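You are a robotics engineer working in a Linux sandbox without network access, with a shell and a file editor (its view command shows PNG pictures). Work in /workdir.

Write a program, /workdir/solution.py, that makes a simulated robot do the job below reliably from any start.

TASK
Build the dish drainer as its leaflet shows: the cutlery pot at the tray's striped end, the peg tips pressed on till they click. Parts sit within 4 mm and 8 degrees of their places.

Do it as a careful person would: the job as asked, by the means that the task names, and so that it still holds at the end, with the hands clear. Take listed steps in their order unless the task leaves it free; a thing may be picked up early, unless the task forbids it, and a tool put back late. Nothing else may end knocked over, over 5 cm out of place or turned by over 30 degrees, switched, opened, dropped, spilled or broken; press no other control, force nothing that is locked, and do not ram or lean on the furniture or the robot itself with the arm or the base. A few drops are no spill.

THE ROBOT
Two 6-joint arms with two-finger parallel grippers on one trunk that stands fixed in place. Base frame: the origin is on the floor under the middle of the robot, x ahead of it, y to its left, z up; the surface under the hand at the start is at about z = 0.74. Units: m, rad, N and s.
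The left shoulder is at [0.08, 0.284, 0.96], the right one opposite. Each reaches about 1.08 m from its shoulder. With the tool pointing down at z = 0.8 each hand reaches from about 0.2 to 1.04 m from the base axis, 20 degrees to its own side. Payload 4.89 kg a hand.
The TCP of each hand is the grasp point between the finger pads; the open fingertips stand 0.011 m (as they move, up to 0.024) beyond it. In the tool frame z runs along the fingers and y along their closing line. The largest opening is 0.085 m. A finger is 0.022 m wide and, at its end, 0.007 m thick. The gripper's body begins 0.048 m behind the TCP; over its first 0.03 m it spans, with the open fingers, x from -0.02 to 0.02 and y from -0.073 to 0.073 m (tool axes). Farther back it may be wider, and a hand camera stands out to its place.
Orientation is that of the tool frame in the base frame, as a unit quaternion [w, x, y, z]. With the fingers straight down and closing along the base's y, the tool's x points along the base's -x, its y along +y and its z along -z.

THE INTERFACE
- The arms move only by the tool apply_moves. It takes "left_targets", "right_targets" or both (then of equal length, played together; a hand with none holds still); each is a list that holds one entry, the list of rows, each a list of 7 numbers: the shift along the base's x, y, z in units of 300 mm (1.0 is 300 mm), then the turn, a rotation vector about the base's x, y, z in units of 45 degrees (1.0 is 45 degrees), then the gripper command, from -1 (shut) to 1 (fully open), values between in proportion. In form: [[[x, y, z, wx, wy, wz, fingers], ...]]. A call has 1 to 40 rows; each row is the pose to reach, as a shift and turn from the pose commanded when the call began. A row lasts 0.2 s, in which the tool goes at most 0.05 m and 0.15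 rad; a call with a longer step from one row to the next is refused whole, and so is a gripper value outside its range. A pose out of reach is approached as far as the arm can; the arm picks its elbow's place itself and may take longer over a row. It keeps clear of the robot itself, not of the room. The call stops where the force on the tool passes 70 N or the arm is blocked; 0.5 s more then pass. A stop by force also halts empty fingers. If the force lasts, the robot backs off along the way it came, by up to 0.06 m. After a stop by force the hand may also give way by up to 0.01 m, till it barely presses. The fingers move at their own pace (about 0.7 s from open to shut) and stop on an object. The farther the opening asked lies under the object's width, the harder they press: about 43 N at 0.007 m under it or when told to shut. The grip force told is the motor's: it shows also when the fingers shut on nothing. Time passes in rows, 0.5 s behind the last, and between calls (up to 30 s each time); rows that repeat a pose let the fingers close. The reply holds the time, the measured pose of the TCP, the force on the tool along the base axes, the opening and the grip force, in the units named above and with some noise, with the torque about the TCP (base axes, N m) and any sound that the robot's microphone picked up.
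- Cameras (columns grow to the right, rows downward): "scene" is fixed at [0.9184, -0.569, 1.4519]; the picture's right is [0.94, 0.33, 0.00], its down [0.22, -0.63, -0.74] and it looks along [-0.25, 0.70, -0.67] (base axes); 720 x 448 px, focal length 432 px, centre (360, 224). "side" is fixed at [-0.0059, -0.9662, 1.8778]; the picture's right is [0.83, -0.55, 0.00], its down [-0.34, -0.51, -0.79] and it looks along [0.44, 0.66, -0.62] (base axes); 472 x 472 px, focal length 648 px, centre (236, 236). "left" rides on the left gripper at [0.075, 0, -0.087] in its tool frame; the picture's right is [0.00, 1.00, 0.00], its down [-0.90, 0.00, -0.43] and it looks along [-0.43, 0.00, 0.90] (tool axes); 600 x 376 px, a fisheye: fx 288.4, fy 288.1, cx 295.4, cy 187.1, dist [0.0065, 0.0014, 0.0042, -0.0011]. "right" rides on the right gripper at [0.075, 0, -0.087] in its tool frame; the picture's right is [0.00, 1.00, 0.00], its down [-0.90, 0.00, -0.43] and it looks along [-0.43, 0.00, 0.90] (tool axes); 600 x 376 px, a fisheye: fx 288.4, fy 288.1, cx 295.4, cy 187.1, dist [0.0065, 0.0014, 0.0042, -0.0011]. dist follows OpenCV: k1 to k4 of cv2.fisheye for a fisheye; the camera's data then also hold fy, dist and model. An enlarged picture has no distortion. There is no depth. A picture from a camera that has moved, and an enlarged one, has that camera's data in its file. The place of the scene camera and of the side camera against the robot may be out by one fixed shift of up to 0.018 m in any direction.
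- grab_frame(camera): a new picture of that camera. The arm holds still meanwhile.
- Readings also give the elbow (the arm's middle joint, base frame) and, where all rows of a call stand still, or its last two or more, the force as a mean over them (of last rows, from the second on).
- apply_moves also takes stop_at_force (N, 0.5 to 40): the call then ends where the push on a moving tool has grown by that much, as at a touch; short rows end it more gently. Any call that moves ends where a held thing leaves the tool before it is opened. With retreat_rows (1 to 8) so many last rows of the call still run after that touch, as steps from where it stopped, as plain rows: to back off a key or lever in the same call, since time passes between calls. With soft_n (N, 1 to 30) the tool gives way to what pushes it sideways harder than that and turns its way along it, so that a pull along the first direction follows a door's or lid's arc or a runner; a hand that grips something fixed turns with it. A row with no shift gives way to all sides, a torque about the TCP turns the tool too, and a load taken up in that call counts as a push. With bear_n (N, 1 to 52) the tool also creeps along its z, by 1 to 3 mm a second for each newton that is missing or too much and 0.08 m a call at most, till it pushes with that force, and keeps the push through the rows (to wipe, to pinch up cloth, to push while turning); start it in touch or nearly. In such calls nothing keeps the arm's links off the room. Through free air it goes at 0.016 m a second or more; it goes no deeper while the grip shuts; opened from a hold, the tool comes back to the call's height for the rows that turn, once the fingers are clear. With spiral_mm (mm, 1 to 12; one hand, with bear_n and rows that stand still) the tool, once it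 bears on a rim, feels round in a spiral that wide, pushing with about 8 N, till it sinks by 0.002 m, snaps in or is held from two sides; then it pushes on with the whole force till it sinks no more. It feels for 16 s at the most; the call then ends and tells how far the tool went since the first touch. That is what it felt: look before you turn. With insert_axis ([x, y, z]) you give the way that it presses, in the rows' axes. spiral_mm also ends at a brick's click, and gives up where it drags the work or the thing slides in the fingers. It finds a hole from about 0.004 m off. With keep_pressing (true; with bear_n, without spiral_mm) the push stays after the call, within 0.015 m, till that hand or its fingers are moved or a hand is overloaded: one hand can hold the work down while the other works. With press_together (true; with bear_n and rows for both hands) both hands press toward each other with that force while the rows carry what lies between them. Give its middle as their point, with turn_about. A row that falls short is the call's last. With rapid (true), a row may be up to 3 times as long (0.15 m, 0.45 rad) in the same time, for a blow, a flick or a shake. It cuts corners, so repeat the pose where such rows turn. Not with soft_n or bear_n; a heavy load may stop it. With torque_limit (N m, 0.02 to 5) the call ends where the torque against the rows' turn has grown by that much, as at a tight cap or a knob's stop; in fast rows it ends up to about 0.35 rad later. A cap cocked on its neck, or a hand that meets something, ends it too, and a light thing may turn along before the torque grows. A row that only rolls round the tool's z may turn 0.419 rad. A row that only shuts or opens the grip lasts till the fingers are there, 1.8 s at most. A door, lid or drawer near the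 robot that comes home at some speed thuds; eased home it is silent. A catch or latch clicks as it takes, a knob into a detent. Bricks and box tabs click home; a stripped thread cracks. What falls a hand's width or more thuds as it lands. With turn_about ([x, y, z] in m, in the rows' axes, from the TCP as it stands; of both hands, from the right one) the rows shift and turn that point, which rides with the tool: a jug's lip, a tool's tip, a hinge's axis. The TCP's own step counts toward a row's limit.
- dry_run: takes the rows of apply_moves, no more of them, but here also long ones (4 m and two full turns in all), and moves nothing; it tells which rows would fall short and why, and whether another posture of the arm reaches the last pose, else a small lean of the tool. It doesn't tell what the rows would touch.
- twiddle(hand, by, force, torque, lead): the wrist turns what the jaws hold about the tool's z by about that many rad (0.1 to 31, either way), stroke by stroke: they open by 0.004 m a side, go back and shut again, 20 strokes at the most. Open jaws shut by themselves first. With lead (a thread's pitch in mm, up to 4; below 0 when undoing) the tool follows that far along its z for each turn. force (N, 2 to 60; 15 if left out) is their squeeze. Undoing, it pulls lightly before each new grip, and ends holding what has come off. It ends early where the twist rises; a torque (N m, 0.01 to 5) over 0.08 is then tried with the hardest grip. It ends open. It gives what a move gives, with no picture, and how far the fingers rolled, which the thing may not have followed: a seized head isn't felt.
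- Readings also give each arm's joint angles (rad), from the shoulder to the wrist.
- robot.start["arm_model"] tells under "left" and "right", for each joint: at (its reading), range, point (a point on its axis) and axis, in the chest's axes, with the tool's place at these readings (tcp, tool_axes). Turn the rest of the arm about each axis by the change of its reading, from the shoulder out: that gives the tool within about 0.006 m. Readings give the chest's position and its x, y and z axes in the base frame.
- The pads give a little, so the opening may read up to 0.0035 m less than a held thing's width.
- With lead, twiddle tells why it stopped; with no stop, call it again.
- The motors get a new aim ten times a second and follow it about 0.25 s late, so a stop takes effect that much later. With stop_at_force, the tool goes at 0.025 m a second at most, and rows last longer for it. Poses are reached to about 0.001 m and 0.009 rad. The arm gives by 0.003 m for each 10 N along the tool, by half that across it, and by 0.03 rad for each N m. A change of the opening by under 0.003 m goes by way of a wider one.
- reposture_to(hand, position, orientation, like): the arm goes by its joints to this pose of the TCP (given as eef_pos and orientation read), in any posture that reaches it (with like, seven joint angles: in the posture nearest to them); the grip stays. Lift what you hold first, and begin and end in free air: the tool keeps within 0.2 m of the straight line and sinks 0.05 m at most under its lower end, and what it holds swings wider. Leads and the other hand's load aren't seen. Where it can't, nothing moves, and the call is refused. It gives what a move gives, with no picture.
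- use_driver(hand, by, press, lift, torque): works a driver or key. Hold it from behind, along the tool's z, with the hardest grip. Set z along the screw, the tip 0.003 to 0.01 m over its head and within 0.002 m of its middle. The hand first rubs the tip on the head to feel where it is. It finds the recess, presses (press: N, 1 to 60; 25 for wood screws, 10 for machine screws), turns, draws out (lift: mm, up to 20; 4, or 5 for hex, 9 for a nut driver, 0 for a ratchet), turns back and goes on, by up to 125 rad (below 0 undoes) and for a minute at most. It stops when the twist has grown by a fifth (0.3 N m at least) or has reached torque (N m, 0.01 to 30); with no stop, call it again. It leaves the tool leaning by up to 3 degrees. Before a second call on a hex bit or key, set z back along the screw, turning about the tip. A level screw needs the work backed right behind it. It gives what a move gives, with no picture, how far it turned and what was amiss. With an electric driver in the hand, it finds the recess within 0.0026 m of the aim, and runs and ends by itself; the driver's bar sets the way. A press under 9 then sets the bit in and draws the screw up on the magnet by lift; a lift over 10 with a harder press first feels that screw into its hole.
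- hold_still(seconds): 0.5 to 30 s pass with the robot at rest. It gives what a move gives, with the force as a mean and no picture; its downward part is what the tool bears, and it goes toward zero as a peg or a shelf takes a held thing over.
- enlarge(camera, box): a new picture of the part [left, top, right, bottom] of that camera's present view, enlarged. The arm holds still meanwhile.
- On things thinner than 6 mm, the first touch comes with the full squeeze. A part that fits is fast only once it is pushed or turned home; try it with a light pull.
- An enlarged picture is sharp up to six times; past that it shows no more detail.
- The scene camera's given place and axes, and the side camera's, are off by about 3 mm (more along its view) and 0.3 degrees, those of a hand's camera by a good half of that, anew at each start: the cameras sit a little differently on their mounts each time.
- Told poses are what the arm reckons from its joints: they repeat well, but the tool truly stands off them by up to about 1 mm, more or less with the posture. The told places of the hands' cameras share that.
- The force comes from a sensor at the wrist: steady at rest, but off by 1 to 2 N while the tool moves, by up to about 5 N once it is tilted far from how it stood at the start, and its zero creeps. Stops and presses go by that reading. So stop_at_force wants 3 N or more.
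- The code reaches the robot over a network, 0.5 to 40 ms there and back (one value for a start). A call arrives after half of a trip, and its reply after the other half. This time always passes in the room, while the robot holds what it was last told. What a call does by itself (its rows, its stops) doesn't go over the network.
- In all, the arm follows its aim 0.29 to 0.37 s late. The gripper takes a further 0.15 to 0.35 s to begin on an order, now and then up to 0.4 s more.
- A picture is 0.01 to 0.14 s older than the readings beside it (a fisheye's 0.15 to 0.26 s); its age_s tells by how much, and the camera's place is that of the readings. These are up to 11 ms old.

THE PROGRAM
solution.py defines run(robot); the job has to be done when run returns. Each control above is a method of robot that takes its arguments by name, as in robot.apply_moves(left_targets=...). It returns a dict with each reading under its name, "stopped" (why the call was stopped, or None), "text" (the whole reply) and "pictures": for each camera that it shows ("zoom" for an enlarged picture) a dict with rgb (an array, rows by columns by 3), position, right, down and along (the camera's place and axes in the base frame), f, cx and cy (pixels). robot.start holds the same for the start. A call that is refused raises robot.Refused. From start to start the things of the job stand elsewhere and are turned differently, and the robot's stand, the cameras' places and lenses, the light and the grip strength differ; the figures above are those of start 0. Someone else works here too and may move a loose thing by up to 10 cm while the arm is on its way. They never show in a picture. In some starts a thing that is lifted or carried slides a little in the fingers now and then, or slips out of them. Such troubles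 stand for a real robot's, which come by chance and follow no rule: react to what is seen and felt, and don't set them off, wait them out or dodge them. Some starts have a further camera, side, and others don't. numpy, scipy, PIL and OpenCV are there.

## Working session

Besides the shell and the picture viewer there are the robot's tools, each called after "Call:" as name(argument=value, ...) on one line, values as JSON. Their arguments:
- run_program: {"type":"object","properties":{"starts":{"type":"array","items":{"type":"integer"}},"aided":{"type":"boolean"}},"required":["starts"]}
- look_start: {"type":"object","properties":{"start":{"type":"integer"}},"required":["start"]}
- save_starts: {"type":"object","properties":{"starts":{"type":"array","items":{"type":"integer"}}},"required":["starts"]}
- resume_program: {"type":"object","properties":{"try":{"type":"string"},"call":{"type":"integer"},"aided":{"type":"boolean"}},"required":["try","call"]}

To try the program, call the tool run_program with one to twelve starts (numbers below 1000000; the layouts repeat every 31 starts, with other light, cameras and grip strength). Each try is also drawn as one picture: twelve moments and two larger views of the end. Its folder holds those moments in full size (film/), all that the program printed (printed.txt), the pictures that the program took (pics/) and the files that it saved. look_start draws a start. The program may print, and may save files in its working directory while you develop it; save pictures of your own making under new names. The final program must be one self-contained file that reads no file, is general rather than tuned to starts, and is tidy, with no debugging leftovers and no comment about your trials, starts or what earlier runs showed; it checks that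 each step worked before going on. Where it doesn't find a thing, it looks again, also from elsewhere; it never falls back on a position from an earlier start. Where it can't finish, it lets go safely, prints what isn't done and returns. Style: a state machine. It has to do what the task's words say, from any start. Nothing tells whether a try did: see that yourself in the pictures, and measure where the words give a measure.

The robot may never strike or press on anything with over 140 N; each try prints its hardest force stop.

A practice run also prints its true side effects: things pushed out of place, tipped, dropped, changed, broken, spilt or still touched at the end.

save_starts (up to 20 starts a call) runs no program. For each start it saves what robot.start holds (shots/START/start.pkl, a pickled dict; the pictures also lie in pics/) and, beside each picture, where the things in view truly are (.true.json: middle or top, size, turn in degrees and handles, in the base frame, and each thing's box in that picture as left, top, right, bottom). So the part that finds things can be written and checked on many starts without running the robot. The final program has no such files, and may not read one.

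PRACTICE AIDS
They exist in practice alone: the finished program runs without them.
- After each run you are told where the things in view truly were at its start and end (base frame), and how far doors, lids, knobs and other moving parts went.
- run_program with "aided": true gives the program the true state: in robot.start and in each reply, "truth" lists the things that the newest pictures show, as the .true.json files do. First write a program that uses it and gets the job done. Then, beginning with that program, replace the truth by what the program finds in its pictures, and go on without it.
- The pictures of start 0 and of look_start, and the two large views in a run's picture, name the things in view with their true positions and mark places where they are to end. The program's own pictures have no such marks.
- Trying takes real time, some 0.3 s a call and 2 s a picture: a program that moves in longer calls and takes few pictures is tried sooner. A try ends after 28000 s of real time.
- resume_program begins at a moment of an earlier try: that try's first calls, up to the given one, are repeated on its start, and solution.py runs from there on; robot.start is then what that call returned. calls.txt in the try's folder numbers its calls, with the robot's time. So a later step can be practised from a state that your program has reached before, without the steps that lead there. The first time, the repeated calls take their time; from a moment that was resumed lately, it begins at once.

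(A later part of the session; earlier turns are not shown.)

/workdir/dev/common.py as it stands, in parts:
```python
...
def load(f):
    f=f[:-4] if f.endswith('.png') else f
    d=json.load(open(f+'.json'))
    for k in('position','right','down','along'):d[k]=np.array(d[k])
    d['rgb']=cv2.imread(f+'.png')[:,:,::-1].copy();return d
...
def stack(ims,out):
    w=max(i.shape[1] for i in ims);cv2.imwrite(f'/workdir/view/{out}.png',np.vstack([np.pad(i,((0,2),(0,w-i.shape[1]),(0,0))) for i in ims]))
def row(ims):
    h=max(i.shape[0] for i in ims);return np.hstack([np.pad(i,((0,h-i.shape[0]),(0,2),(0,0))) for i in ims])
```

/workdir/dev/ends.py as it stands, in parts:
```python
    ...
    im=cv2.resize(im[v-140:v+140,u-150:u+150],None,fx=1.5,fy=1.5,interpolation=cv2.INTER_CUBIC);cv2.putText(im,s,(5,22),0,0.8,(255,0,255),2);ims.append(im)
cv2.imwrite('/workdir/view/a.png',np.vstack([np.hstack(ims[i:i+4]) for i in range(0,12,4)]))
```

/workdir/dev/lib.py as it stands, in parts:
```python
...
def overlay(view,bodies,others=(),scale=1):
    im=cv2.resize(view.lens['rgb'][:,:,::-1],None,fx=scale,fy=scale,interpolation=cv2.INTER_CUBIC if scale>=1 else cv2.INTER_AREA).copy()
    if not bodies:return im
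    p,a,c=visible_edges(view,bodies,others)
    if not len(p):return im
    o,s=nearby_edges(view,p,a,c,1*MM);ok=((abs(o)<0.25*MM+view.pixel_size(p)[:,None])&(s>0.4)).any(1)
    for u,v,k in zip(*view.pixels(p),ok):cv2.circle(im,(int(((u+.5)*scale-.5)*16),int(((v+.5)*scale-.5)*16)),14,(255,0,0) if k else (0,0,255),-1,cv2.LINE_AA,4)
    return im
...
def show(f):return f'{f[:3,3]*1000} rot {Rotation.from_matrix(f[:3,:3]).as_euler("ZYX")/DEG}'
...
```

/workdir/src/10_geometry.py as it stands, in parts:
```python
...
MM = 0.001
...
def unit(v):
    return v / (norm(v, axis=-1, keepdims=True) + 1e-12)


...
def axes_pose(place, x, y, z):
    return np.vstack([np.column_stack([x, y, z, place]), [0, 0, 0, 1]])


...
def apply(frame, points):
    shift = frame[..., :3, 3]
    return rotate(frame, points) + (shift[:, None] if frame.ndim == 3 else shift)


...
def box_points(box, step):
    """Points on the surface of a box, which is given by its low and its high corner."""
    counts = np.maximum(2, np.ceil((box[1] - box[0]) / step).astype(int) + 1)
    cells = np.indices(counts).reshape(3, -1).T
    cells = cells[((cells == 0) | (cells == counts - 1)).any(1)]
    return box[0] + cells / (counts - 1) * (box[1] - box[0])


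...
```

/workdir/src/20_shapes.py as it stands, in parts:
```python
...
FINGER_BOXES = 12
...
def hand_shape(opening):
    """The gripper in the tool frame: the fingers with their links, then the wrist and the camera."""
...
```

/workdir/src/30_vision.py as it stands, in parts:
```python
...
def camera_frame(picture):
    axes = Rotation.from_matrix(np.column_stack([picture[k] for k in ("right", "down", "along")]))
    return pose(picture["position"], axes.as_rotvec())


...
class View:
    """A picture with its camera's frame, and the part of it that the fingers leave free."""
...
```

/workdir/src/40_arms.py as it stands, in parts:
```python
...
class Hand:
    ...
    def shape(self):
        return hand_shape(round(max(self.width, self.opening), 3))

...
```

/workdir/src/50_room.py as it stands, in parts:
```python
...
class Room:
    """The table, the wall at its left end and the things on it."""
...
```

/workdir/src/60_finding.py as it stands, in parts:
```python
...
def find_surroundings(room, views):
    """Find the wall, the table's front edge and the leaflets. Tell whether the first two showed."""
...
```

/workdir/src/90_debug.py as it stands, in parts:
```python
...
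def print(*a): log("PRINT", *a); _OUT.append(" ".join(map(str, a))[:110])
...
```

Call:
run_program(starts=[89,90,91,92,93,94,95,96,97,98,99,100], aided=false)

```text
start 89: the program ran to its end; ended at 801 s after 435 calls; force stops 0; side effects: none; picture: runs/020_start89/film.png
truly, at the start (base frame, m): enamel drainer tray middle [0.789, 0.06, 0.747], turned 153.0 degrees; notched bearer middle [0.938, 0.36, 0.754], turned -113.0 degrees; drilled rail middle [0.875, 0.255, 0.753], turned 0.0 degrees; notched bearer middle [0.728, 0.481, 0.754], turned 117.0 degrees; drilled rail middle [0.651, 0.327, 0.753], turned 6.0 degrees; short peg middle [0.752, -0.158, 0.784], turned -90.0 degrees; short peg middle [0.752, -0.206, 0.784], turned -90.0 degrees; short peg middle [0.802, -0.158, 0.784], turned -90.0 degrees; short peg middle [0.802, -0.206, 0.784], turned -90.0 degrees; short peg middle [0.852, -0.158, 0.784], turned -90.0 degrees; short peg middle [0.852, -0.206, 0.784], turned -90.0 degrees; long peg middle [0.902, -0.158, 0.806], turned -90.0 degrees; long peg middle [0.902, -0.206, 0.806], turned -90.0 degrees; cutlery pot middle [1.011, -0.325, 0.782], turned -90.0 degrees; pot divider middle [0.957, -0.182, 0.793], turned -90.0 degrees; peg tip middle [0.646, -0.2, 0.749], turned -8.0 degrees
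truly, at the end (base frame, m): enamel drainer tray middle [0.629, 0.051, 0.747], turned 153.0 degrees; notched bearer middle [0.537, 0.099, 0.758], turned -27.0 degrees; drilled rail middle [0.607, 0.007, 0.769], turned 153.0 degrees; notched bearer middle [0.724, 0.003, 0.758], turned 153.0 degrees; drilled rail middle [0.653, 0.096, 0.769], turned 153.0 degrees; short peg middle [0.679, 0.082, 0.806], turned -75.0 degrees; short peg middle [0.634, -0.007, 0.806], turned -59.0 degrees; short peg middle [0.72, 0.062, 0.806], turned -75.0 degrees; short peg middle [0.674, -0.027, 0.806], turned -76.0 degrees; short peg middle [0.759, 0.041, 0.806], turned -75.0 degrees; short peg middle [0.714, -0.047, 0.806], turned -75.0 degrees; long peg middle [0.613, 0.117, 0.828], turned -75.0 degrees; long peg middle [0.567, 0.027, 0.828], turned -59.0 degrees; cutlery pot middle [0.563, 0.086, 0.824], turned 153.0 degrees; pot divider middle [0.549, 0.093, 0.837], turned -27.0 degrees; peg tip middle [0.613, 0.117, 0.889], turned 8.0 degrees
Setback in approach: the rail is not where it should be.
The drainer is built.

start 90: the program ran to its end; ended at 728 s after 418 calls; force stops 0; side effects: none; picture: runs/020_start90/film.png
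truly, at the start (base frame, m): enamel drainer tray middle [0.607, 0.145, 0.747], turned 175.0 degrees; notched bearer middle [0.677, 0.451, 0.754], turned -70.0 degrees; drilled rail middle [0.582, 0.313, 0.753], turned -2.0 degrees; notched bearer middle [0.692, 0.567, 0.754], turned -74.0 degrees; drilled rail middle [0.616, 0.37, 0.753], turned 2.0 degrees; short peg middle [0.502, -0.108, 0.784], turned -90.0 degrees; short peg middle [0.502, -0.156, 0.784], turned -90.0 degrees; short peg middle [0.552, -0.108, 0.784], turned -90.0 degrees; short peg middle [0.552, -0.156, 0.784], turned -90.0 degrees; short peg middle [0.602, -0.108, 0.784], turned -90.0 degrees; short peg middle [0.602, -0.156, 0.784], turned -90.0 degrees; long peg middle [0.652, -0.108, 0.806], turned -90.0 degrees; long peg middle [0.652, -0.156, 0.806], turned -90.0 degrees; cutlery pot middle [0.818, -0.259, 0.782], turned 151.0 degrees; pot divider middle [0.707, -0.132, 0.793], turned -90.0 degrees; peg tip middle [0.442, -0.169, 0.749], turned 4.0 degrees
truly, at the end (base frame, m): enamel drainer tray middle [0.548, 0.116, 0.747], turned 175.0 degrees; notched bearer middle [0.653, 0.107, 0.758], turned 175.0 degrees; drilled rail middle [0.552, 0.166, 0.769], turned 175.0 degrees; notched bearer middle [0.444, 0.125, 0.758], turned -5.0 degrees; drilled rail middle [0.545, 0.066, 0.769], turned 175.0 degrees; short peg middle [0.583, 0.163, 0.806], turned -57.0 degrees; short peg middle [0.574, 0.063, 0.806], turned -74.0 degrees; short peg middle [0.627, 0.16, 0.806], turned -75.0 degrees; short peg middle [0.62, 0.06, 0.806], turned -75.0 degrees; short peg middle [0.672, 0.155, 0.806], turned -75.0 degrees; short peg middle [0.664, 0.056, 0.806], turned -75.0 degrees; long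 peg middle [0.507, 0.17, 0.828], turned -61.0 degrees; long peg middle [0.5, 0.07, 0.828], turned -75.0 degrees; cutlery pot middle [0.473, 0.123, 0.824], turned 175.0 degrees; pot divider middle [0.456, 0.124, 0.837], turned 175.0 degrees; peg tip middle [0.507, 0.17, 0.889], turned 64.0 degrees
Setback in carry: the rail has slipped out of the fingers.
The drainer is built.

start 91: the program ran to its end; ended at 1009 s after 488 calls; force stops 0; side effects: none; picture: runs/020_start91/film.png
truly, at the start (base frame, m): enamel drainer tray middle [0.636, 0.074, 0.747], turned -91.0 degrees; notched bearer middle [0.719, 0.398, 0.754], turned -84.0 degrees; drilled rail middle [0.655, 0.261, 0.753], turned -1.0 degrees; notched bearer middle [0.487, 0.45, 0.754], turned 101.0 degrees; drilled rail middle [0.719, 0.316, 0.753], turned 3.0 degrees; short peg middle [0.552, -0.158, 0.784], turned -90.0 degrees; short peg middle [0.552, -0.206, 0.784], turned -90.0 degrees; short peg middle [0.602, -0.158, 0.784], turned -90.0 degrees; short peg middle [0.602, -0.206, 0.784], turned -90.0 degrees; short peg middle [0.652, -0.158, 0.784], turned -90.0 degrees; short peg middle [0.652, -0.206, 0.784], turned -90.0 degrees; long peg middle [0.702, -0.158, 0.806], turned -90.0 degrees; long peg middle [0.702, -0.206, 0.806], turned -90.0 degrees; cutlery pot middle [0.697, -0.318, 0.782], turned -174.0 degrees; pot divider middle [0.757, -0.182, 0.793], turned -90.0 degrees; peg tip middle [0.572, -0.298, 0.749], turned 159.0 degrees
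truly, at the end (base frame, m): enamel drainer tray middle [0.596, 0.054, 0.747], turned -90.0 degrees; notched bearer middle [0.595, -0.051, 0.758], turned -90.0 degrees; drilled rail middle [0.545, 0.054, 0.769], turned -90.0 degrees; notched bearer middle [0.595, 0.159, 0.758], turned 89.0 degrees; drilled rail middle [0.645, 0.053, 0.769], turned -90.0 degrees; short peg middle [0.552, -0.158, 0.784], turned -90.0 degrees; short peg middle [0.552, -0.206, 0.784], turned -90.0 degrees; short peg middle [0.602, -0.158, 0.784], turned -90.0 degrees; short peg middle [0.602, -0.206, 0.784], turned -90.0 degrees; short peg middle [0.652, -0.158, 0.784], turned -90.0 degrees; short peg middle [0.652, -0.206, 0.784], turned -90.0 degrees; long peg middle [0.696, -0.164, 0.806], turned -80.0 degrees; long peg middle [0.702, -0.206, 0.806], turned -90.0 degrees; cutlery pot middle [0.697, -0.318, 0.782], turned -174.0 degrees; pot divider middle [0.755, -0.182, 0.793], turned -90.0 degrees; peg tip middle [0.572, -0.298, 0.749], turned 159.0 degrees
Setback in grasp: the fingers did not get the rail.
Setback in approach: the rail is not where it should be.
Setback in insert: the rail stopped +40 mm from its seat.
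Setback in approach: the peg block is not where it should be.
Setback in confirm: the peg block does not show.
Setback in confirm: the peg block does not show.
Setback in confirm: the peg block does not show.
Setback in confirm: the peg block does not show.
Setback in confirm: the peg block does not show.
Setback in confirm: the peg block does not show.
Setback in confirm: the peg block does not show.
Setback in confirm: the peg block does not show.
Setback in confirm: the peg block does not show.
Setback in confirm: the peg block does not show.
Setback in confirm: the peg block does not show.
Setback in confirm: the peg block does not show.
Setback in confirm: the peg block does not show.
Setback in confirm: the peg block does not show.
Setback in confirm: the peg block does not show.
Setback in confirm: the peg block does not show.
Setback in confirm: the peg block does not show.
Setback in confirm: the peg block does not show.
Not done: a long peg is not fitted; a long peg is not fitted; a pot is not fitted; a tip is not fitted; a tip is not fitted; a divider is not fitted; a short peg is not fitted; a short peg is not fitted; a short peg is not fitted; a short peg is not fitted; a short peg is not fitted; a short peg is not fitted.

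start 92: the program ran to its end; ended at 677 s after 409 calls; force stops 0; side effects: none; picture: runs/020_start92/film.png
truly, at the start (base frame, m): enamel drainer tray middle [0.787, 0.091, 0.747], turned -92.0 degrees; notched bearer middle [0.723, 0.398, 0.754], turned -94.0 degrees; drilled rail middle [0.583, 0.172, 0.753], turned -87.0 degrees; notched bearer middle [0.652, 0.491, 0.754], turned -121.0 degrees; drilled rail middle [0.775, 0.315, 0.753], turned 3.0 degrees; short peg middle [0.652, -0.158, 0.784], turned -90.0 degrees; short peg middle [0.652, -0.206, 0.784], turned -90.0 degrees; short peg middle [0.702, -0.158, 0.784], turned -90.0 degrees; short peg middle [0.702, -0.206, 0.784], turned -90.0 degrees; short peg middle [0.752, -0.158, 0.784], turned -90.0 degrees; short peg middle [0.752, -0.206, 0.784], turned -90.0 degrees; long peg middle [0.802, -0.158, 0.806], turned -90.0 degrees; long peg middle [0.802, -0.206, 0.806], turned -90.0 degrees; cutlery pot middle [0.832, -0.305, 0.782], turned 41.0 degrees; pot divider middle [0.857, -0.182, 0.793], turned -90.0 degrees; peg tip middle [0.633, -0.248, 0.749], turned -145.0 degrees
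truly, at the end (base frame, m): enamel drainer tray middle [0.611, 0.042, 0.747], turned -90.0 degrees; notched bearer middle [0.612, 0.146, 0.758], turned -90.0 degrees; drilled rail middle [0.561, 0.041, 0.769], turned -90.0 degrees; notched bearer middle [0.61, -0.064, 0.758], turned 90.0 degrees; drilled rail middle [0.661, 0.041, 0.769], turned -90.0 degrees; short peg middle [0.561, 0.071, 0.806], turned -60.0 degrees; short peg middle [0.661, 0.07, 0.806], turned -60.0 degrees; short peg middle [0.562, 0.116, 0.806], turned -75.0 degrees; short peg middle [0.661, 0.116, 0.806], turned -60.0 degrees; short peg middle [0.562, 0.161, 0.806], turned -60.0 degrees; short peg middle [0.662, 0.161, 0.806], turned -61.0 degrees; long peg middle [0.561, -0.004, 0.828], turned -75.0 degrees; long peg middle [0.661, -0.004, 0.828], turned -60.0 degrees; cutlery pot middle [0.61, -0.035, 0.824], turned -90.0 degrees; pot divider middle [0.611, -0.052, 0.837], turned -90.0 degrees; peg tip middle [0.561, -0.004, 0.889], turned -175.0 degrees
The drainer is built.

start 93: the program ran to its end; ended at 701 s after 417 calls; force stops 0; side effects: none; picture: runs/020_start93/film.png
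truly, at the start (base frame, m): enamel drainer tray middle [0.792, 0.153, 0.747], turned 160.0 degrees; notched bearer middle [0.704, 0.518, 0.754], turned -90.0 degrees; drilled rail middle [0.764, 0.352, 0.753], turned 10.0 degrees; notched bearer middle [0.778, 0.622, 0.754], turned -106.0 degrees; drilled rail middle [0.782, 0.437, 0.753], turned 1.0 degrees; short peg middle [0.702, -0.058, 0.784], turned -90.0 degrees; short peg middle [0.702, -0.106, 0.784], turned -90.0 degrees; short peg middle [0.752, -0.058, 0.784], turned -90.0 degrees; short peg middle [0.752, -0.106, 0.784], turned -90.0 degrees; short peg middle [0.802, -0.058, 0.784], turned -90.0 degrees; short peg middle [0.802, -0.106, 0.784], turned -90.0 degrees; long peg middle [0.852, -0.058, 0.806], turned -90.0 degrees; long peg middle [0.852, -0.106, 0.806], turned -90.0 degrees; cutlery pot middle [0.831, -0.222, 0.782], turned -88.0 degrees; pot divider middle [0.907, -0.082, 0.793], turned -90.0 degrees; peg tip middle [0.657, -0.155, 0.749], turned -156.0 degrees
truly, at the end (base frame, m): enamel drainer tray middle [0.572, 0.123, 0.747], turned 160.0 degrees; notched bearer middle [0.671, 0.088, 0.758], turned -20.0 degrees; drilled rail middle [0.589, 0.171, 0.769], turned 160.0 degrees; notched bearer middle [0.473, 0.159, 0.758], turned 160.0 degrees; drilled rail middle [0.555, 0.076, 0.769], turned 160.0 degrees; short peg middle [0.617, 0.161, 0.806], turned -75.0 degrees; short peg middle [0.583, 0.066, 0.806], turned -75.0 degrees; short peg middle [0.66, 0.145, 0.806], turned -74.0 degrees; short peg middle [0.626, 0.051, 0.806], turned -75.0 degrees; short peg middle [0.702, 0.131, 0.806], turned -75.0 degrees; short peg middle [0.668, 0.035, 0.806], turned -74.0 degrees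; long peg middle [0.547, 0.186, 0.828], turned -61.0 degrees; long peg middle [0.513, 0.091, 0.828], turned -75.0 degrees; cutlery pot middle [0.501, 0.15, 0.824], turned 160.0 degrees; pot divider middle [0.485, 0.155, 0.837], turned 161.0 degrees; peg tip middle [0.547, 0.186, 0.889], turned -112.0 degrees
The drainer is built.

start 94: the program ran to its end; ended at 620 s after 374 calls; force stops 0; side effects: none; picture: runs/020_start94/film.png
truly, at the start (base frame, m): enamel drainer tray middle [0.551, 0.164, 0.747], turned 6.0 degrees; notched bearer middle [0.591, 0.47, 0.754], turned 73.0 degrees; drilled rail middle [0.623, 0.309, 0.753], turned -1.0 degrees; notched bearer middle [0.65, 0.572, 0.754], turned 67.0 degrees; drilled rail middle [0.727, 0.378, 0.753], turned -10.0 degrees; short peg middle [0.502, -0.108, 0.784], turned -90.0 degrees; short peg middle [0.502, -0.156, 0.784], turned -90.0 degrees; short peg middle [0.552, -0.108, 0.784], turned -90.0 degrees; short peg middle [0.552, -0.156, 0.784], turned -90.0 degrees; short peg middle [0.602, -0.108, 0.784], turned -90.0 degrees; short peg middle [0.602, -0.156, 0.784], turned -90.0 degrees; long peg middle [0.652, -0.108, 0.806], turned -90.0 degrees; long peg middle [0.652, -0.156, 0.806], turned -90.0 degrees; cutlery pot middle [0.816, -0.211, 0.782], turned -91.0 degrees; pot divider middle [0.707, -0.132, 0.793], turned -90.0 degrees; peg tip middle [0.638, -0.236, 0.749], turned 94.0 degrees
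truly, at the end (base frame, m): enamel drainer tray middle [0.551, 0.164, 0.747], turned 6.0 degrees; notched bearer middle [0.447, 0.153, 0.758], turned 6.0 degrees; drilled rail middle [0.556, 0.114, 0.769], turned 6.0 degrees; notched bearer middle [0.655, 0.175, 0.758], turned 6.0 degrees; drilled rail middle [0.545, 0.213, 0.769], turned 6.0 degrees; short peg middle [0.527, 0.11, 0.806], turned -60.0 degrees; short peg middle [0.515, 0.209, 0.806], turned -60.0 degrees; short peg middle [0.482, 0.106, 0.806], turned -60.0 degrees; short peg middle [0.47, 0.205, 0.806], turned -60.0 degrees; short peg middle [0.437, 0.101, 0.806], turned -60.0 degrees; short peg middle [0.426, 0.2, 0.806], turned -59.0 degrees; long peg middle [0.601, 0.118, 0.828], turned -74.0 degrees; long peg middle [0.59, 0.218, 0.828], turned -60.0 degrees; cutlery pot middle [0.626, 0.171, 0.824], turned 6.0 degrees; pot divider middle [0.643, 0.173, 0.837], turned -174.0 degrees; peg tip middle [0.59, 0.218, 0.889], turned 139.0 degrees
The drainer is built.

start 95: the program ran to its end; ended at 678 s after 396 calls; force stops 0; side effects: none; picture: runs/020_start95/film.png
truly, at the start (base frame, m): enamel drainer tray middle [0.791, 0.058, 0.747], turned -92.0 degrees; notched bearer middle [0.536, 0.103, 0.754], turned 152.0 degrees; drilled rail middle [0.753, 0.271, 0.753], turned 9.0 degrees; notched bearer middle [0.67, 0.492, 0.754], turned -118.0 degrees; drilled rail middle [0.714, 0.382, 0.753], turned -5.0 degrees; short peg middle [0.652, -0.158, 0.784], turned -90.0 degrees; short peg middle [0.652, -0.206, 0.784], turned -90.0 degrees; short peg middle [0.702, -0.158, 0.784], turned -90.0 degrees; short peg middle [0.702, -0.206, 0.784], turned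 -90.0 degrees; short peg middle [0.752, -0.158, 0.784], turned -90.0 degrees; short peg middle [0.752, -0.206, 0.784], turned -90.0 degrees; long peg middle [0.802, -0.158, 0.806], turned -90.0 degrees; long peg middle [0.802, -0.206, 0.806], turned -90.0 degrees; cutlery pot middle [0.777, -0.321, 0.782], turned -19.0 degrees; pot divider middle [0.857, -0.182, 0.793], turned -90.0 degrees; peg tip middle [0.586, -0.165, 0.749], turned -43.0 degrees
truly, at the end (base frame, m): enamel drainer tray middle [0.613, 0.049, 0.747], turned -91.0 degrees; notched bearer middle [0.615, 0.155, 0.758], turned 89.0 degrees; drilled rail middle [0.563, 0.05, 0.769], turned -91.0 degrees; notched bearer middle [0.612, -0.055, 0.758], turned 89.0 degrees; drilled rail middle [0.663, 0.049, 0.769], turned -91.0 degrees; short peg middle [0.564, 0.08, 0.806], turned -60.0 degrees; short peg middle [0.664, 0.079, 0.806], turned -60.0 degrees; short peg middle [0.564, 0.125, 0.806], turned -75.0 degrees; short peg middle [0.665, 0.124, 0.806], turned -60.0 degrees; short peg middle [0.564, 0.17, 0.806], turned -60.0 degrees; short peg middle [0.666, 0.169, 0.806], turned -60.0 degrees; long peg middle [0.562, 0.005, 0.828], turned -75.0 degrees; long peg middle [0.663, 0.004, 0.828], turned -60.0 degrees; cutlery pot middle [0.611, -0.025, 0.824], turned -91.0 degrees; pot divider middle [0.611, -0.042, 0.837], turned -91.0 degrees; peg tip middle [0.562, 0.005, 0.889], turned -28.0 degrees
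The drainer is built.

start 96: the program ran to its end; ended at 699 s after 412 calls; force stops 0; side effects: none; picture: runs/020_start96/film.png
truly, at the start (base frame, m): enamel drainer tray middle [0.876, 0.085, 0.747], turned 18.0 degrees; notched bearer middle [0.83, 0.391, 0.754], turned -94.0 degrees; drilled rail middle [0.848, 0.259, 0.753], turned 1.0 degrees; notched bearer middle [0.762, 0.467, 0.754], turned 74.0 degrees; drilled rail middle [0.856, 0.331, 0.753], turned -2.0 degrees; short peg middle [0.752, -0.158, 0.784], turned -90.0 degrees; short peg middle [0.752, -0.206, 0.784], turned -90.0 degrees; short peg middle [0.802, -0.158, 0.784], turned -90.0 degrees; short peg middle [0.802, -0.206, 0.784], turned -90.0 degrees; short peg middle [0.852, -0.158, 0.784], turned -90.0 degrees; short peg middle [0.852, -0.206, 0.784], turned -90.0 degrees; long peg middle [0.902, -0.158, 0.806], turned -90.0 degrees; long peg middle [0.902, -0.206, 0.806], turned -90.0 degrees; cutlery pot middle [0.879, -0.324, 0.782], turned -83.0 degrees; pot divider middle [0.957, -0.182, 0.793], turned -90.0 degrees; peg tip middle [0.655, -0.173, 0.749], turned 26.0 degrees
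truly, at the end (base frame, m): enamel drainer tray middle [0.675, 0.004, 0.747], turned 18.0 degrees; notched bearer middle [0.775, 0.037, 0.758], turned -162.0 degrees; drilled rail middle [0.69, -0.043, 0.769], turned 18.0 degrees; notched bearer middle [0.575, -0.028, 0.758], turned 17.0 degrees; drilled rail middle [0.66, 0.052, 0.769], turned 18.0 degrees; short peg middle [0.662, -0.053, 0.806], turned -90.0 degrees; short peg middle [0.632, 0.042, 0.806], turned -70.0 degrees; short peg middle [0.619, -0.067, 0.806], turned -87.0 degrees; short peg middle [0.589, 0.028, 0.806], turned -60.0 degrees; short peg middle [0.576, -0.081, 0.806], turned -90.0 degrees; short peg middle [0.546, 0.015, 0.806], turned -85.0 degrees; long peg middle [0.733, -0.03, 0.828], turned -90.0 degrees; long peg middle [0.703, 0.065, 0.828], turned -60.0 degrees; cutlery pot middle [0.747, 0.026, 0.824], turned 17.0 degrees; pot divider middle [0.764, 0.03, 0.837], turned 17.0 degrees; peg tip middle [0.733, -0.03, 0.889], turned 27.0 degrees
Setback in survey: the rail does not show.
Setback in survey: the rail does not show.
The drainer is built.

start 97: the program ran to its end; ended at 804 s after 438 calls; force stops 0; side effects: none; picture: runs/020_start97/film.png
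truly, at the start (base frame, m): enamel drainer tray middle [0.652, 0.106, 0.747], turned -105.0 degrees; notched bearer middle [0.743, 0.448, 0.754], turned -64.0 degrees; drilled rail middle [0.722, 0.305, 0.753], turned 0.0 degrees; notched bearer middle [0.692, 0.57, 0.754], turned -107.0 degrees; drilled rail middle [0.568, 0.352, 0.753], turned 179.0 degrees; short peg middle [0.602, -0.108, 0.784], turned -90.0 degrees; short peg middle [0.602, -0.156, 0.784], turned -90.0 degrees; short peg middle [0.652, -0.108, 0.784], turned -90.0 degrees; short peg middle [0.652, -0.156, 0.784], turned -90.0 degrees; short peg middle [0.702, -0.108, 0.784], turned -90.0 degrees; short peg middle [0.702, -0.156, 0.784], turned -90.0 degrees; long peg middle [0.752, -0.108, 0.806], turned -90.0 degrees; long peg middle [0.752, -0.156, 0.806], turned -90.0 degrees; cutlery pot middle [0.803, -0.252, 0.782], turned -161.0 degrees; pot divider middle [0.807, -0.132, 0.793], turned -90.0 degrees; peg tip middle [0.52, -0.118, 0.749], turned 1.0 degrees
truly, at the end (base frame, m): enamel drainer tray middle [0.555, 0.096, 0.747], turned -104.0 degrees; notched bearer middle [0.582, 0.199, 0.758], turned -104.0 degrees; drilled rail middle [0.605, 0.085, 0.769], turned -104.0 degrees; notched bearer middle [0.531, -0.005, 0.758], turned 76.0 degrees; drilled rail middle [0.508, 0.109, 0.769], turned -104.0 degrees; short peg middle [0.515, 0.138, 0.806], turned -60.0 degrees; short peg middle [0.612, 0.114, 0.806], turned -75.0 degrees; short peg middle [0.526, 0.182, 0.806], turned -57.0 degrees; short peg middle [0.623, 0.158, 0.806], turned -76.0 degrees; short peg middle [0.537, 0.226, 0.806], turned -60.0 degrees; short peg middle [0.634, 0.202, 0.806], turned -60.0 degrees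; long peg middle [0.497, 0.065, 0.828], turned -75.0 degrees; long peg middle [0.594, 0.042, 0.828], turned -75.0 degrees; cutlery pot middle [0.539, 0.024, 0.824], turned -104.0 degrees; pot divider middle [0.535, 0.008, 0.837], turned -104.0 degrees; peg tip middle [0.497, 0.065, 0.889], turned 4.0 degrees
Setback in grasp: the fingers did not get the tip.
Setback in approach: the tip is not where it should be.
Setback in carry: the tray is not where it should be.
The drainer is built.

start 98: the program ran to its end; ended at 707 s after 421 calls; force stops 0; side effects: none; picture: runs/020_start98/film.png
truly, at the start (base frame, m): enamel drainer tray middle [0.863, -0.01, 0.747], turned -10.0 degrees; notched bearer middle [0.61, 0.34, 0.754], turned 78.0 degrees; drilled rail middle [0.859, 0.256, 0.753], turned -5.0 degrees; notched bearer middle [0.945, 0.494, 0.754], turned -102.0 degrees; drilled rail middle [0.635, 0.173, 0.753], turned -6.0 degrees; short peg middle [0.752, -0.158, 0.784], turned -90.0 degrees; short peg middle [0.752, -0.206, 0.784], turned -90.0 degrees; short peg middle [0.802, -0.158, 0.784], turned -90.0 degrees; short peg middle [0.802, -0.206, 0.784], turned -90.0 degrees; short peg middle [0.852, -0.158, 0.784], turned -90.0 degrees; short peg middle [0.852, -0.206, 0.784], turned -90.0 degrees; long peg middle [0.902, -0.158, 0.806], turned -90.0 degrees; long peg middle [0.902, -0.206, 0.806], turned -90.0 degrees; cutlery pot middle [0.936, -0.344, 0.782], turned -95.0 degrees; pot divider middle [0.957, -0.182, 0.793], turned -90.0 degrees; peg tip middle [0.704, -0.254, 0.749], turned 61.0 degrees
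truly, at the end (base frame, m): enamel drainer tray middle [0.69, 0.027, 0.747], turned -11.0 degrees; notched bearer middle [0.587, 0.046, 0.758], turned -11.0 degrees; drilled rail middle [0.699, 0.075, 0.769], turned -11.0 degrees; notched bearer middle [0.793, 0.006, 0.758], turned 169.0 degrees; drilled rail middle [0.68, -0.023, 0.769], turned -11.0 degrees; short peg middle [0.651, -0.018, 0.806], turned -75.0 degrees; short peg middle [0.67, 0.081, 0.806], turned -61.0 degrees; short peg middle [0.607, -0.008, 0.806], turned -75.0 degrees; short peg middle [0.626, 0.089, 0.806], turned -60.0 degrees; short peg middle [0.562, 0.0, 0.806], turned -75.0 degrees; short peg middle [0.581, 0.098, 0.806], turned -60.0 degrees; long peg middle [0.724, -0.032, 0.828], turned -90.0 degrees; long peg middle [0.743, 0.066, 0.828], turned -60.0 degrees; cutlery pot middle [0.763, 0.011, 0.824], turned -11.0 degrees; pot divider middle [0.779, 0.007, 0.837], turned -11.0 degrees; peg tip middle [0.743, 0.066, 0.889], turned 92.0 degrees
Setback in draw_tray: the fingers did not get the tray.
Setback in approach: the tray is not where it should be.
The drainer is built.

start 99: the program ran to its end; ended at 616 s after 373 calls; force stops 0; side effects: none; picture: runs/020_start99/film.png
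truly, at the start (base frame, m): enamel drainer tray middle [0.641, 0.037, 0.747], turned -17.0 degrees; notched bearer middle [0.652, 0.506, 0.754], turned -63.0 degrees; drilled rail middle [0.623, 0.245, 0.753], turned -3.0 degrees; notched bearer middle [0.74, 0.378, 0.754], turned 89.0 degrees; drilled rail middle [0.646, 0.328, 0.753], turned 4.0 degrees; short peg middle [0.552, -0.158, 0.784], turned -90.0 degrees; short peg middle [0.552, -0.206, 0.784], turned -90.0 degrees; short peg middle [0.602, -0.158, 0.784], turned -90.0 degrees; short peg middle [0.602, -0.206, 0.784], turned -90.0 degrees; short peg middle [0.652, -0.158, 0.784], turned -90.0 degrees; short peg middle [0.652, -0.206, 0.784], turned -90.0 degrees; long peg middle [0.702, -0.158, 0.806], turned -90.0 degrees; long peg middle [0.702, -0.206, 0.806], turned -90.0 degrees; cutlery pot middle [0.733, -0.322, 0.782], turned 123.0 degrees; pot divider middle [0.757, -0.182, 0.793], turned -90.0 degrees; peg tip middle [0.564, -0.296, 0.749], turned 13.0 degrees
truly, at the end (base frame, m): enamel drainer tray middle [0.641, 0.037, 0.747], turned -17.0 degrees; notched bearer middle [0.742, 0.007, 0.758], turned 163.0 degrees; drilled rail middle [0.627, -0.011, 0.769], turned -17.0 degrees; notched bearer middle [0.541, 0.068, 0.758], turned -17.0 degrees; drilled rail middle [0.656, 0.086, 0.769], turned -17.0 degrees; short peg middle [0.598, -0.002, 0.806], turned -75.0 degrees; short peg middle [0.627, 0.094, 0.806], turned -75.0 degrees; short peg middle [0.555, 0.011, 0.806], turned -73.0 degrees; short peg middle [0.584, 0.108, 0.806], turned -74.0 degrees; short peg middle [0.512, 0.023, 0.806], turned -75.0 degrees; short peg middle [0.541, 0.121, 0.806], turned -59.0 degrees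; long peg middle [0.67, -0.023, 0.828], turned -89.0 degrees; long peg middle [0.699, 0.073, 0.828], turned -60.0 degrees; cutlery pot middle [0.714, 0.016, 0.824], turned -17.0 degrees; pot divider middle [0.731, 0.011, 0.837], turned 163.0 degrees; peg tip middle [0.67, -0.023, 0.889], turned 29.0 degrees
The drainer is built.

start 100: the program ran to its end; ended at 667 s after 400 calls; force stops 0; side effects: none; picture: runs/020_start100/film.png
truly, at the start (base frame, m): enamel drainer tray middle [0.818, 0.086, 0.747], turned -103.0 degrees; notched bearer middle [0.826, 0.356, 0.754], turned 89.0 degrees; drilled rail middle [1.005, 0.127, 0.753], turned 97.0 degrees; notched bearer middle [0.698, 0.454, 0.754], turned 108.0 degrees; drilled rail middle [0.776, 0.291, 0.753], turned -3.0 degrees; short peg middle [0.752, -0.158, 0.784], turned -90.0 degrees; short peg middle [0.752, -0.206, 0.784], turned -90.0 degrees; short peg middle [0.802, -0.158, 0.784], turned -90.0 degrees; short peg middle [0.802, -0.206, 0.784], turned -90.0 degrees; short peg middle [0.852, -0.158, 0.784], turned -90.0 degrees; short peg middle [0.852, -0.206, 0.784], turned -90.0 degrees; long peg middle [0.902, -0.158, 0.806], turned -90.0 degrees; long peg middle [0.902, -0.206, 0.806], turned -90.0 degrees; cutlery pot middle [0.931, -0.315, 0.782], turned -70.0 degrees; pot divider middle [0.957, -0.182, 0.793], turned -90.0 degrees; peg tip middle [0.674, -0.188, 0.749], turned -144.0 degrees
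truly, at the end (base frame, m): enamel drainer tray middle [0.621, 0.026, 0.747], turned -102.0 degrees; notched bearer middle [0.6, -0.077, 0.758], turned 78.0 degrees; drilled rail middle [0.671, 0.016, 0.769], turned -102.0 degrees; notched bearer middle [0.644, 0.128, 0.758], turned 78.0 degrees; drilled rail middle [0.573, 0.037, 0.769], turned -102.0 degrees; short peg middle [0.579, 0.066, 0.806], turned -75.0 degrees; short peg middle [0.677, 0.045, 0.806], turned -60.0 degrees; short peg middle [0.589, 0.11, 0.806], turned -75.0 degrees; short peg middle [0.687, 0.089, 0.806], turned -60.0 degrees; short peg middle [0.598, 0.154, 0.806], turned -75.0 degrees; short peg middle [0.697, 0.133, 0.806], turned -60.0 degrees; long peg middle [0.563, -0.008, 0.828], turned -75.0 degrees; long peg middle [0.661, -0.028, 0.828], turned -75.0 degrees; cutlery pot middle [0.606, -0.047, 0.824], turned -102.0 degrees; pot divider middle [0.602, -0.065, 0.837], turned -101.0 degrees; peg tip middle [0.563, -0.008, 0.889], turned -128.0 degrees
The drainer is built.
```

```bash
cd /workdir/runs; ls 020_start91/film; ls 020_start91/pics/*.png | xargs -n1 basename | sed 's/.png//;s/_left/L/;s/_right/R/;s/_zoom/z/' | sed -n 14,85p | tr '\n' ' '; cat > ../dev/mont.py <<'E'
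# mont.py RUN height cols n1 n2 ... (numbers of pics, or fNN for film frames)
import sys,glob,cv2,numpy as np
r=sys.argv[1];H=int(sys.argv[2]);C=int(sys.argv[3]);ims=[]
for a in sys.argv[4:]:
    if ':' in a:r,a=a.split(':')
    f=glob.glob(f'/workdir/runs/{r}/film/{a[1:]}_*.png' if a[0]=='f' else f'/workdir/runs/{r}/pics/{int(a):03d}_*.png')[0]
    im=cv2.imread(f);im=cv2.resize(im,(int(im.shape[1]*H/im.shape[0]),H),interpolation=cv2.INTER_AREA);cv2.putText(im,r[-3:]+' '+f.split('/')[-1][:-4],(40,18),0,0.55,(255,0,255),2);ims.append(im)
R=[np.hstack(ims[i:i+C]) for i in range(0,len(ims),C)];W=max(x.shape[1] for x in R)
cv2.imwrite('/workdir/view/a.png',np.vstack([np.pad(x,((0,0),(0,W-x.shape[1]),(0,0))) for x in R]))
E
```

```text
00_0s.png
01_28s.png
02_93s.png
03_118s.png
04_174s.png
05_220s.png
06_347s.png
07_429s.png
08_595s.png
09_733s.png
10_957s.png
11_1009s.png
024R 027R 031L 034L 036L 039L 040z 049L 050z 054L 055z 063z 064L 065z 075L 076z 078L 079z 088z 089L 090z 099L 100z 103L 104z 111z 112L 113z 122L 123z 125L 126z 135L 136z 141L 144L 146L 148L 150L 153z 155z 157z 159L 160z 167z 168L 169z 175z 176L 177z 186L 187z 191R 192z 198R 200R 202R 204R 207R 209z 211z 213z 218R 220R 222R 225L 228L 230L 233z 236z 238z 242R 
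```

```bash
cd /workdir/dev && python mont.py 020_start91 330 4 125 126 135 136 159 167 168 169 176 175 191 192
```

```text
(no output)
```

View /workdir/view/a.png

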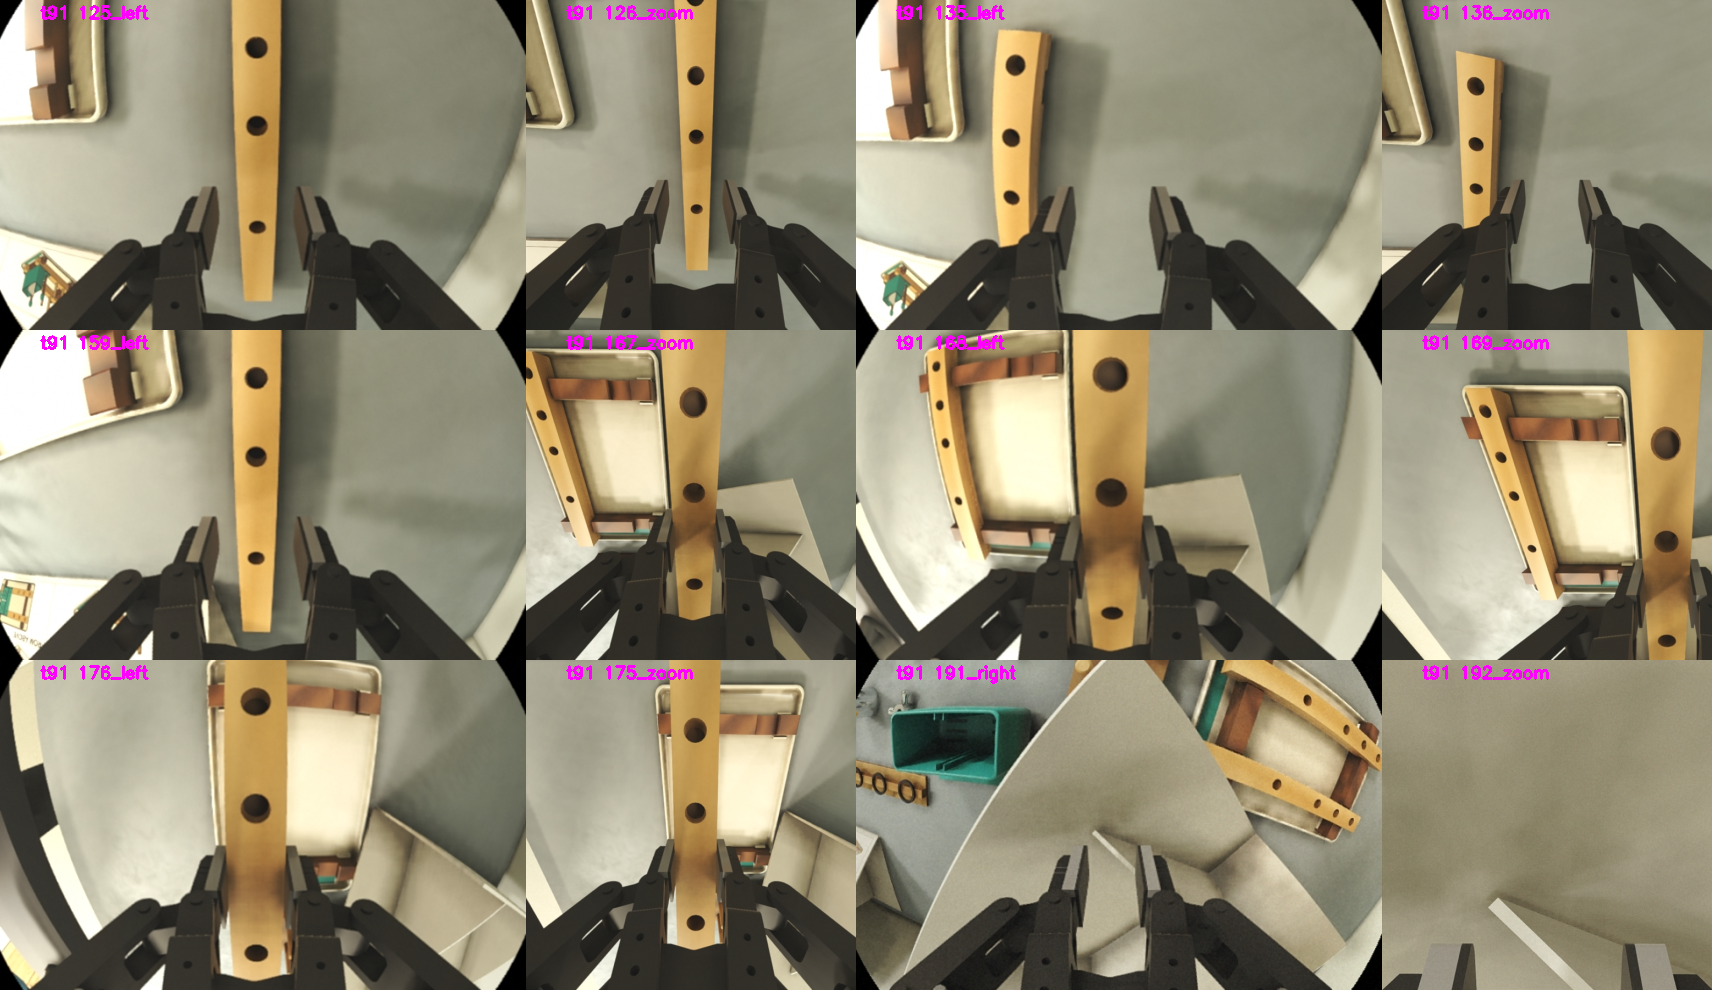

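```bash
cd /workdir/dev && cat > lf91.py <<'E'
from lib import *
def V(f):
    j=json.load(open(f[:-3]+'json'));j['rgb']=cv2.imread(f)[:,:,::-1].copy();F=camera_frame(j)
    mount=axes_pose((0.075,0,-0.087),Y,unit(np.array([-0.9,0,-0.433])),unit(np.array([-0.433,0,0.9])));tool=F@inv(mount)
    return View(j,F,[apply(tool,box_points(b,12*MM)) for b in hand_shape(0.085).boxes[:FINGER_BOXES]])
def survey_views(r,k=0):
    fs=sorted(glob.glob(f'/workdir/runs/{r}/pics/*_right.png')+glob.glob(f'/workdir/runs/{r}/pics/*_left.png'));fs=[f for f in fs if int(f.split('/')[-1][:3])>10]
    return [V(f) for f in fs[6*k:6*k+6]]
if __name__=='__main__':
    vs=survey_views(sys.argv[1]);R=Room();print(find_surroundings(R,vs),R.wall,R.front,[show(b.frame) for b in R.bodies])
    ims=[overlay(vs[i],R.bodies,(),1) for i in(2,4,5)]
    fl=[cv2.resize(cv2.imread(glob.glob(f'/workdir/runs/{sys.argv[1]}/film/{n}_*')[0]),(600,376),interpolation=cv2.INTER_AREA) for n in('00','05','06')]
    stack([row(ims),row(fl)],'a')
E
OMP_NUM_THREADS=1 python lf91.py 020_start91
```

```text
True 0.596 0.22999999999999998 ['[ 754. -668.  740.] rot [-9.  0.  0.]']
```

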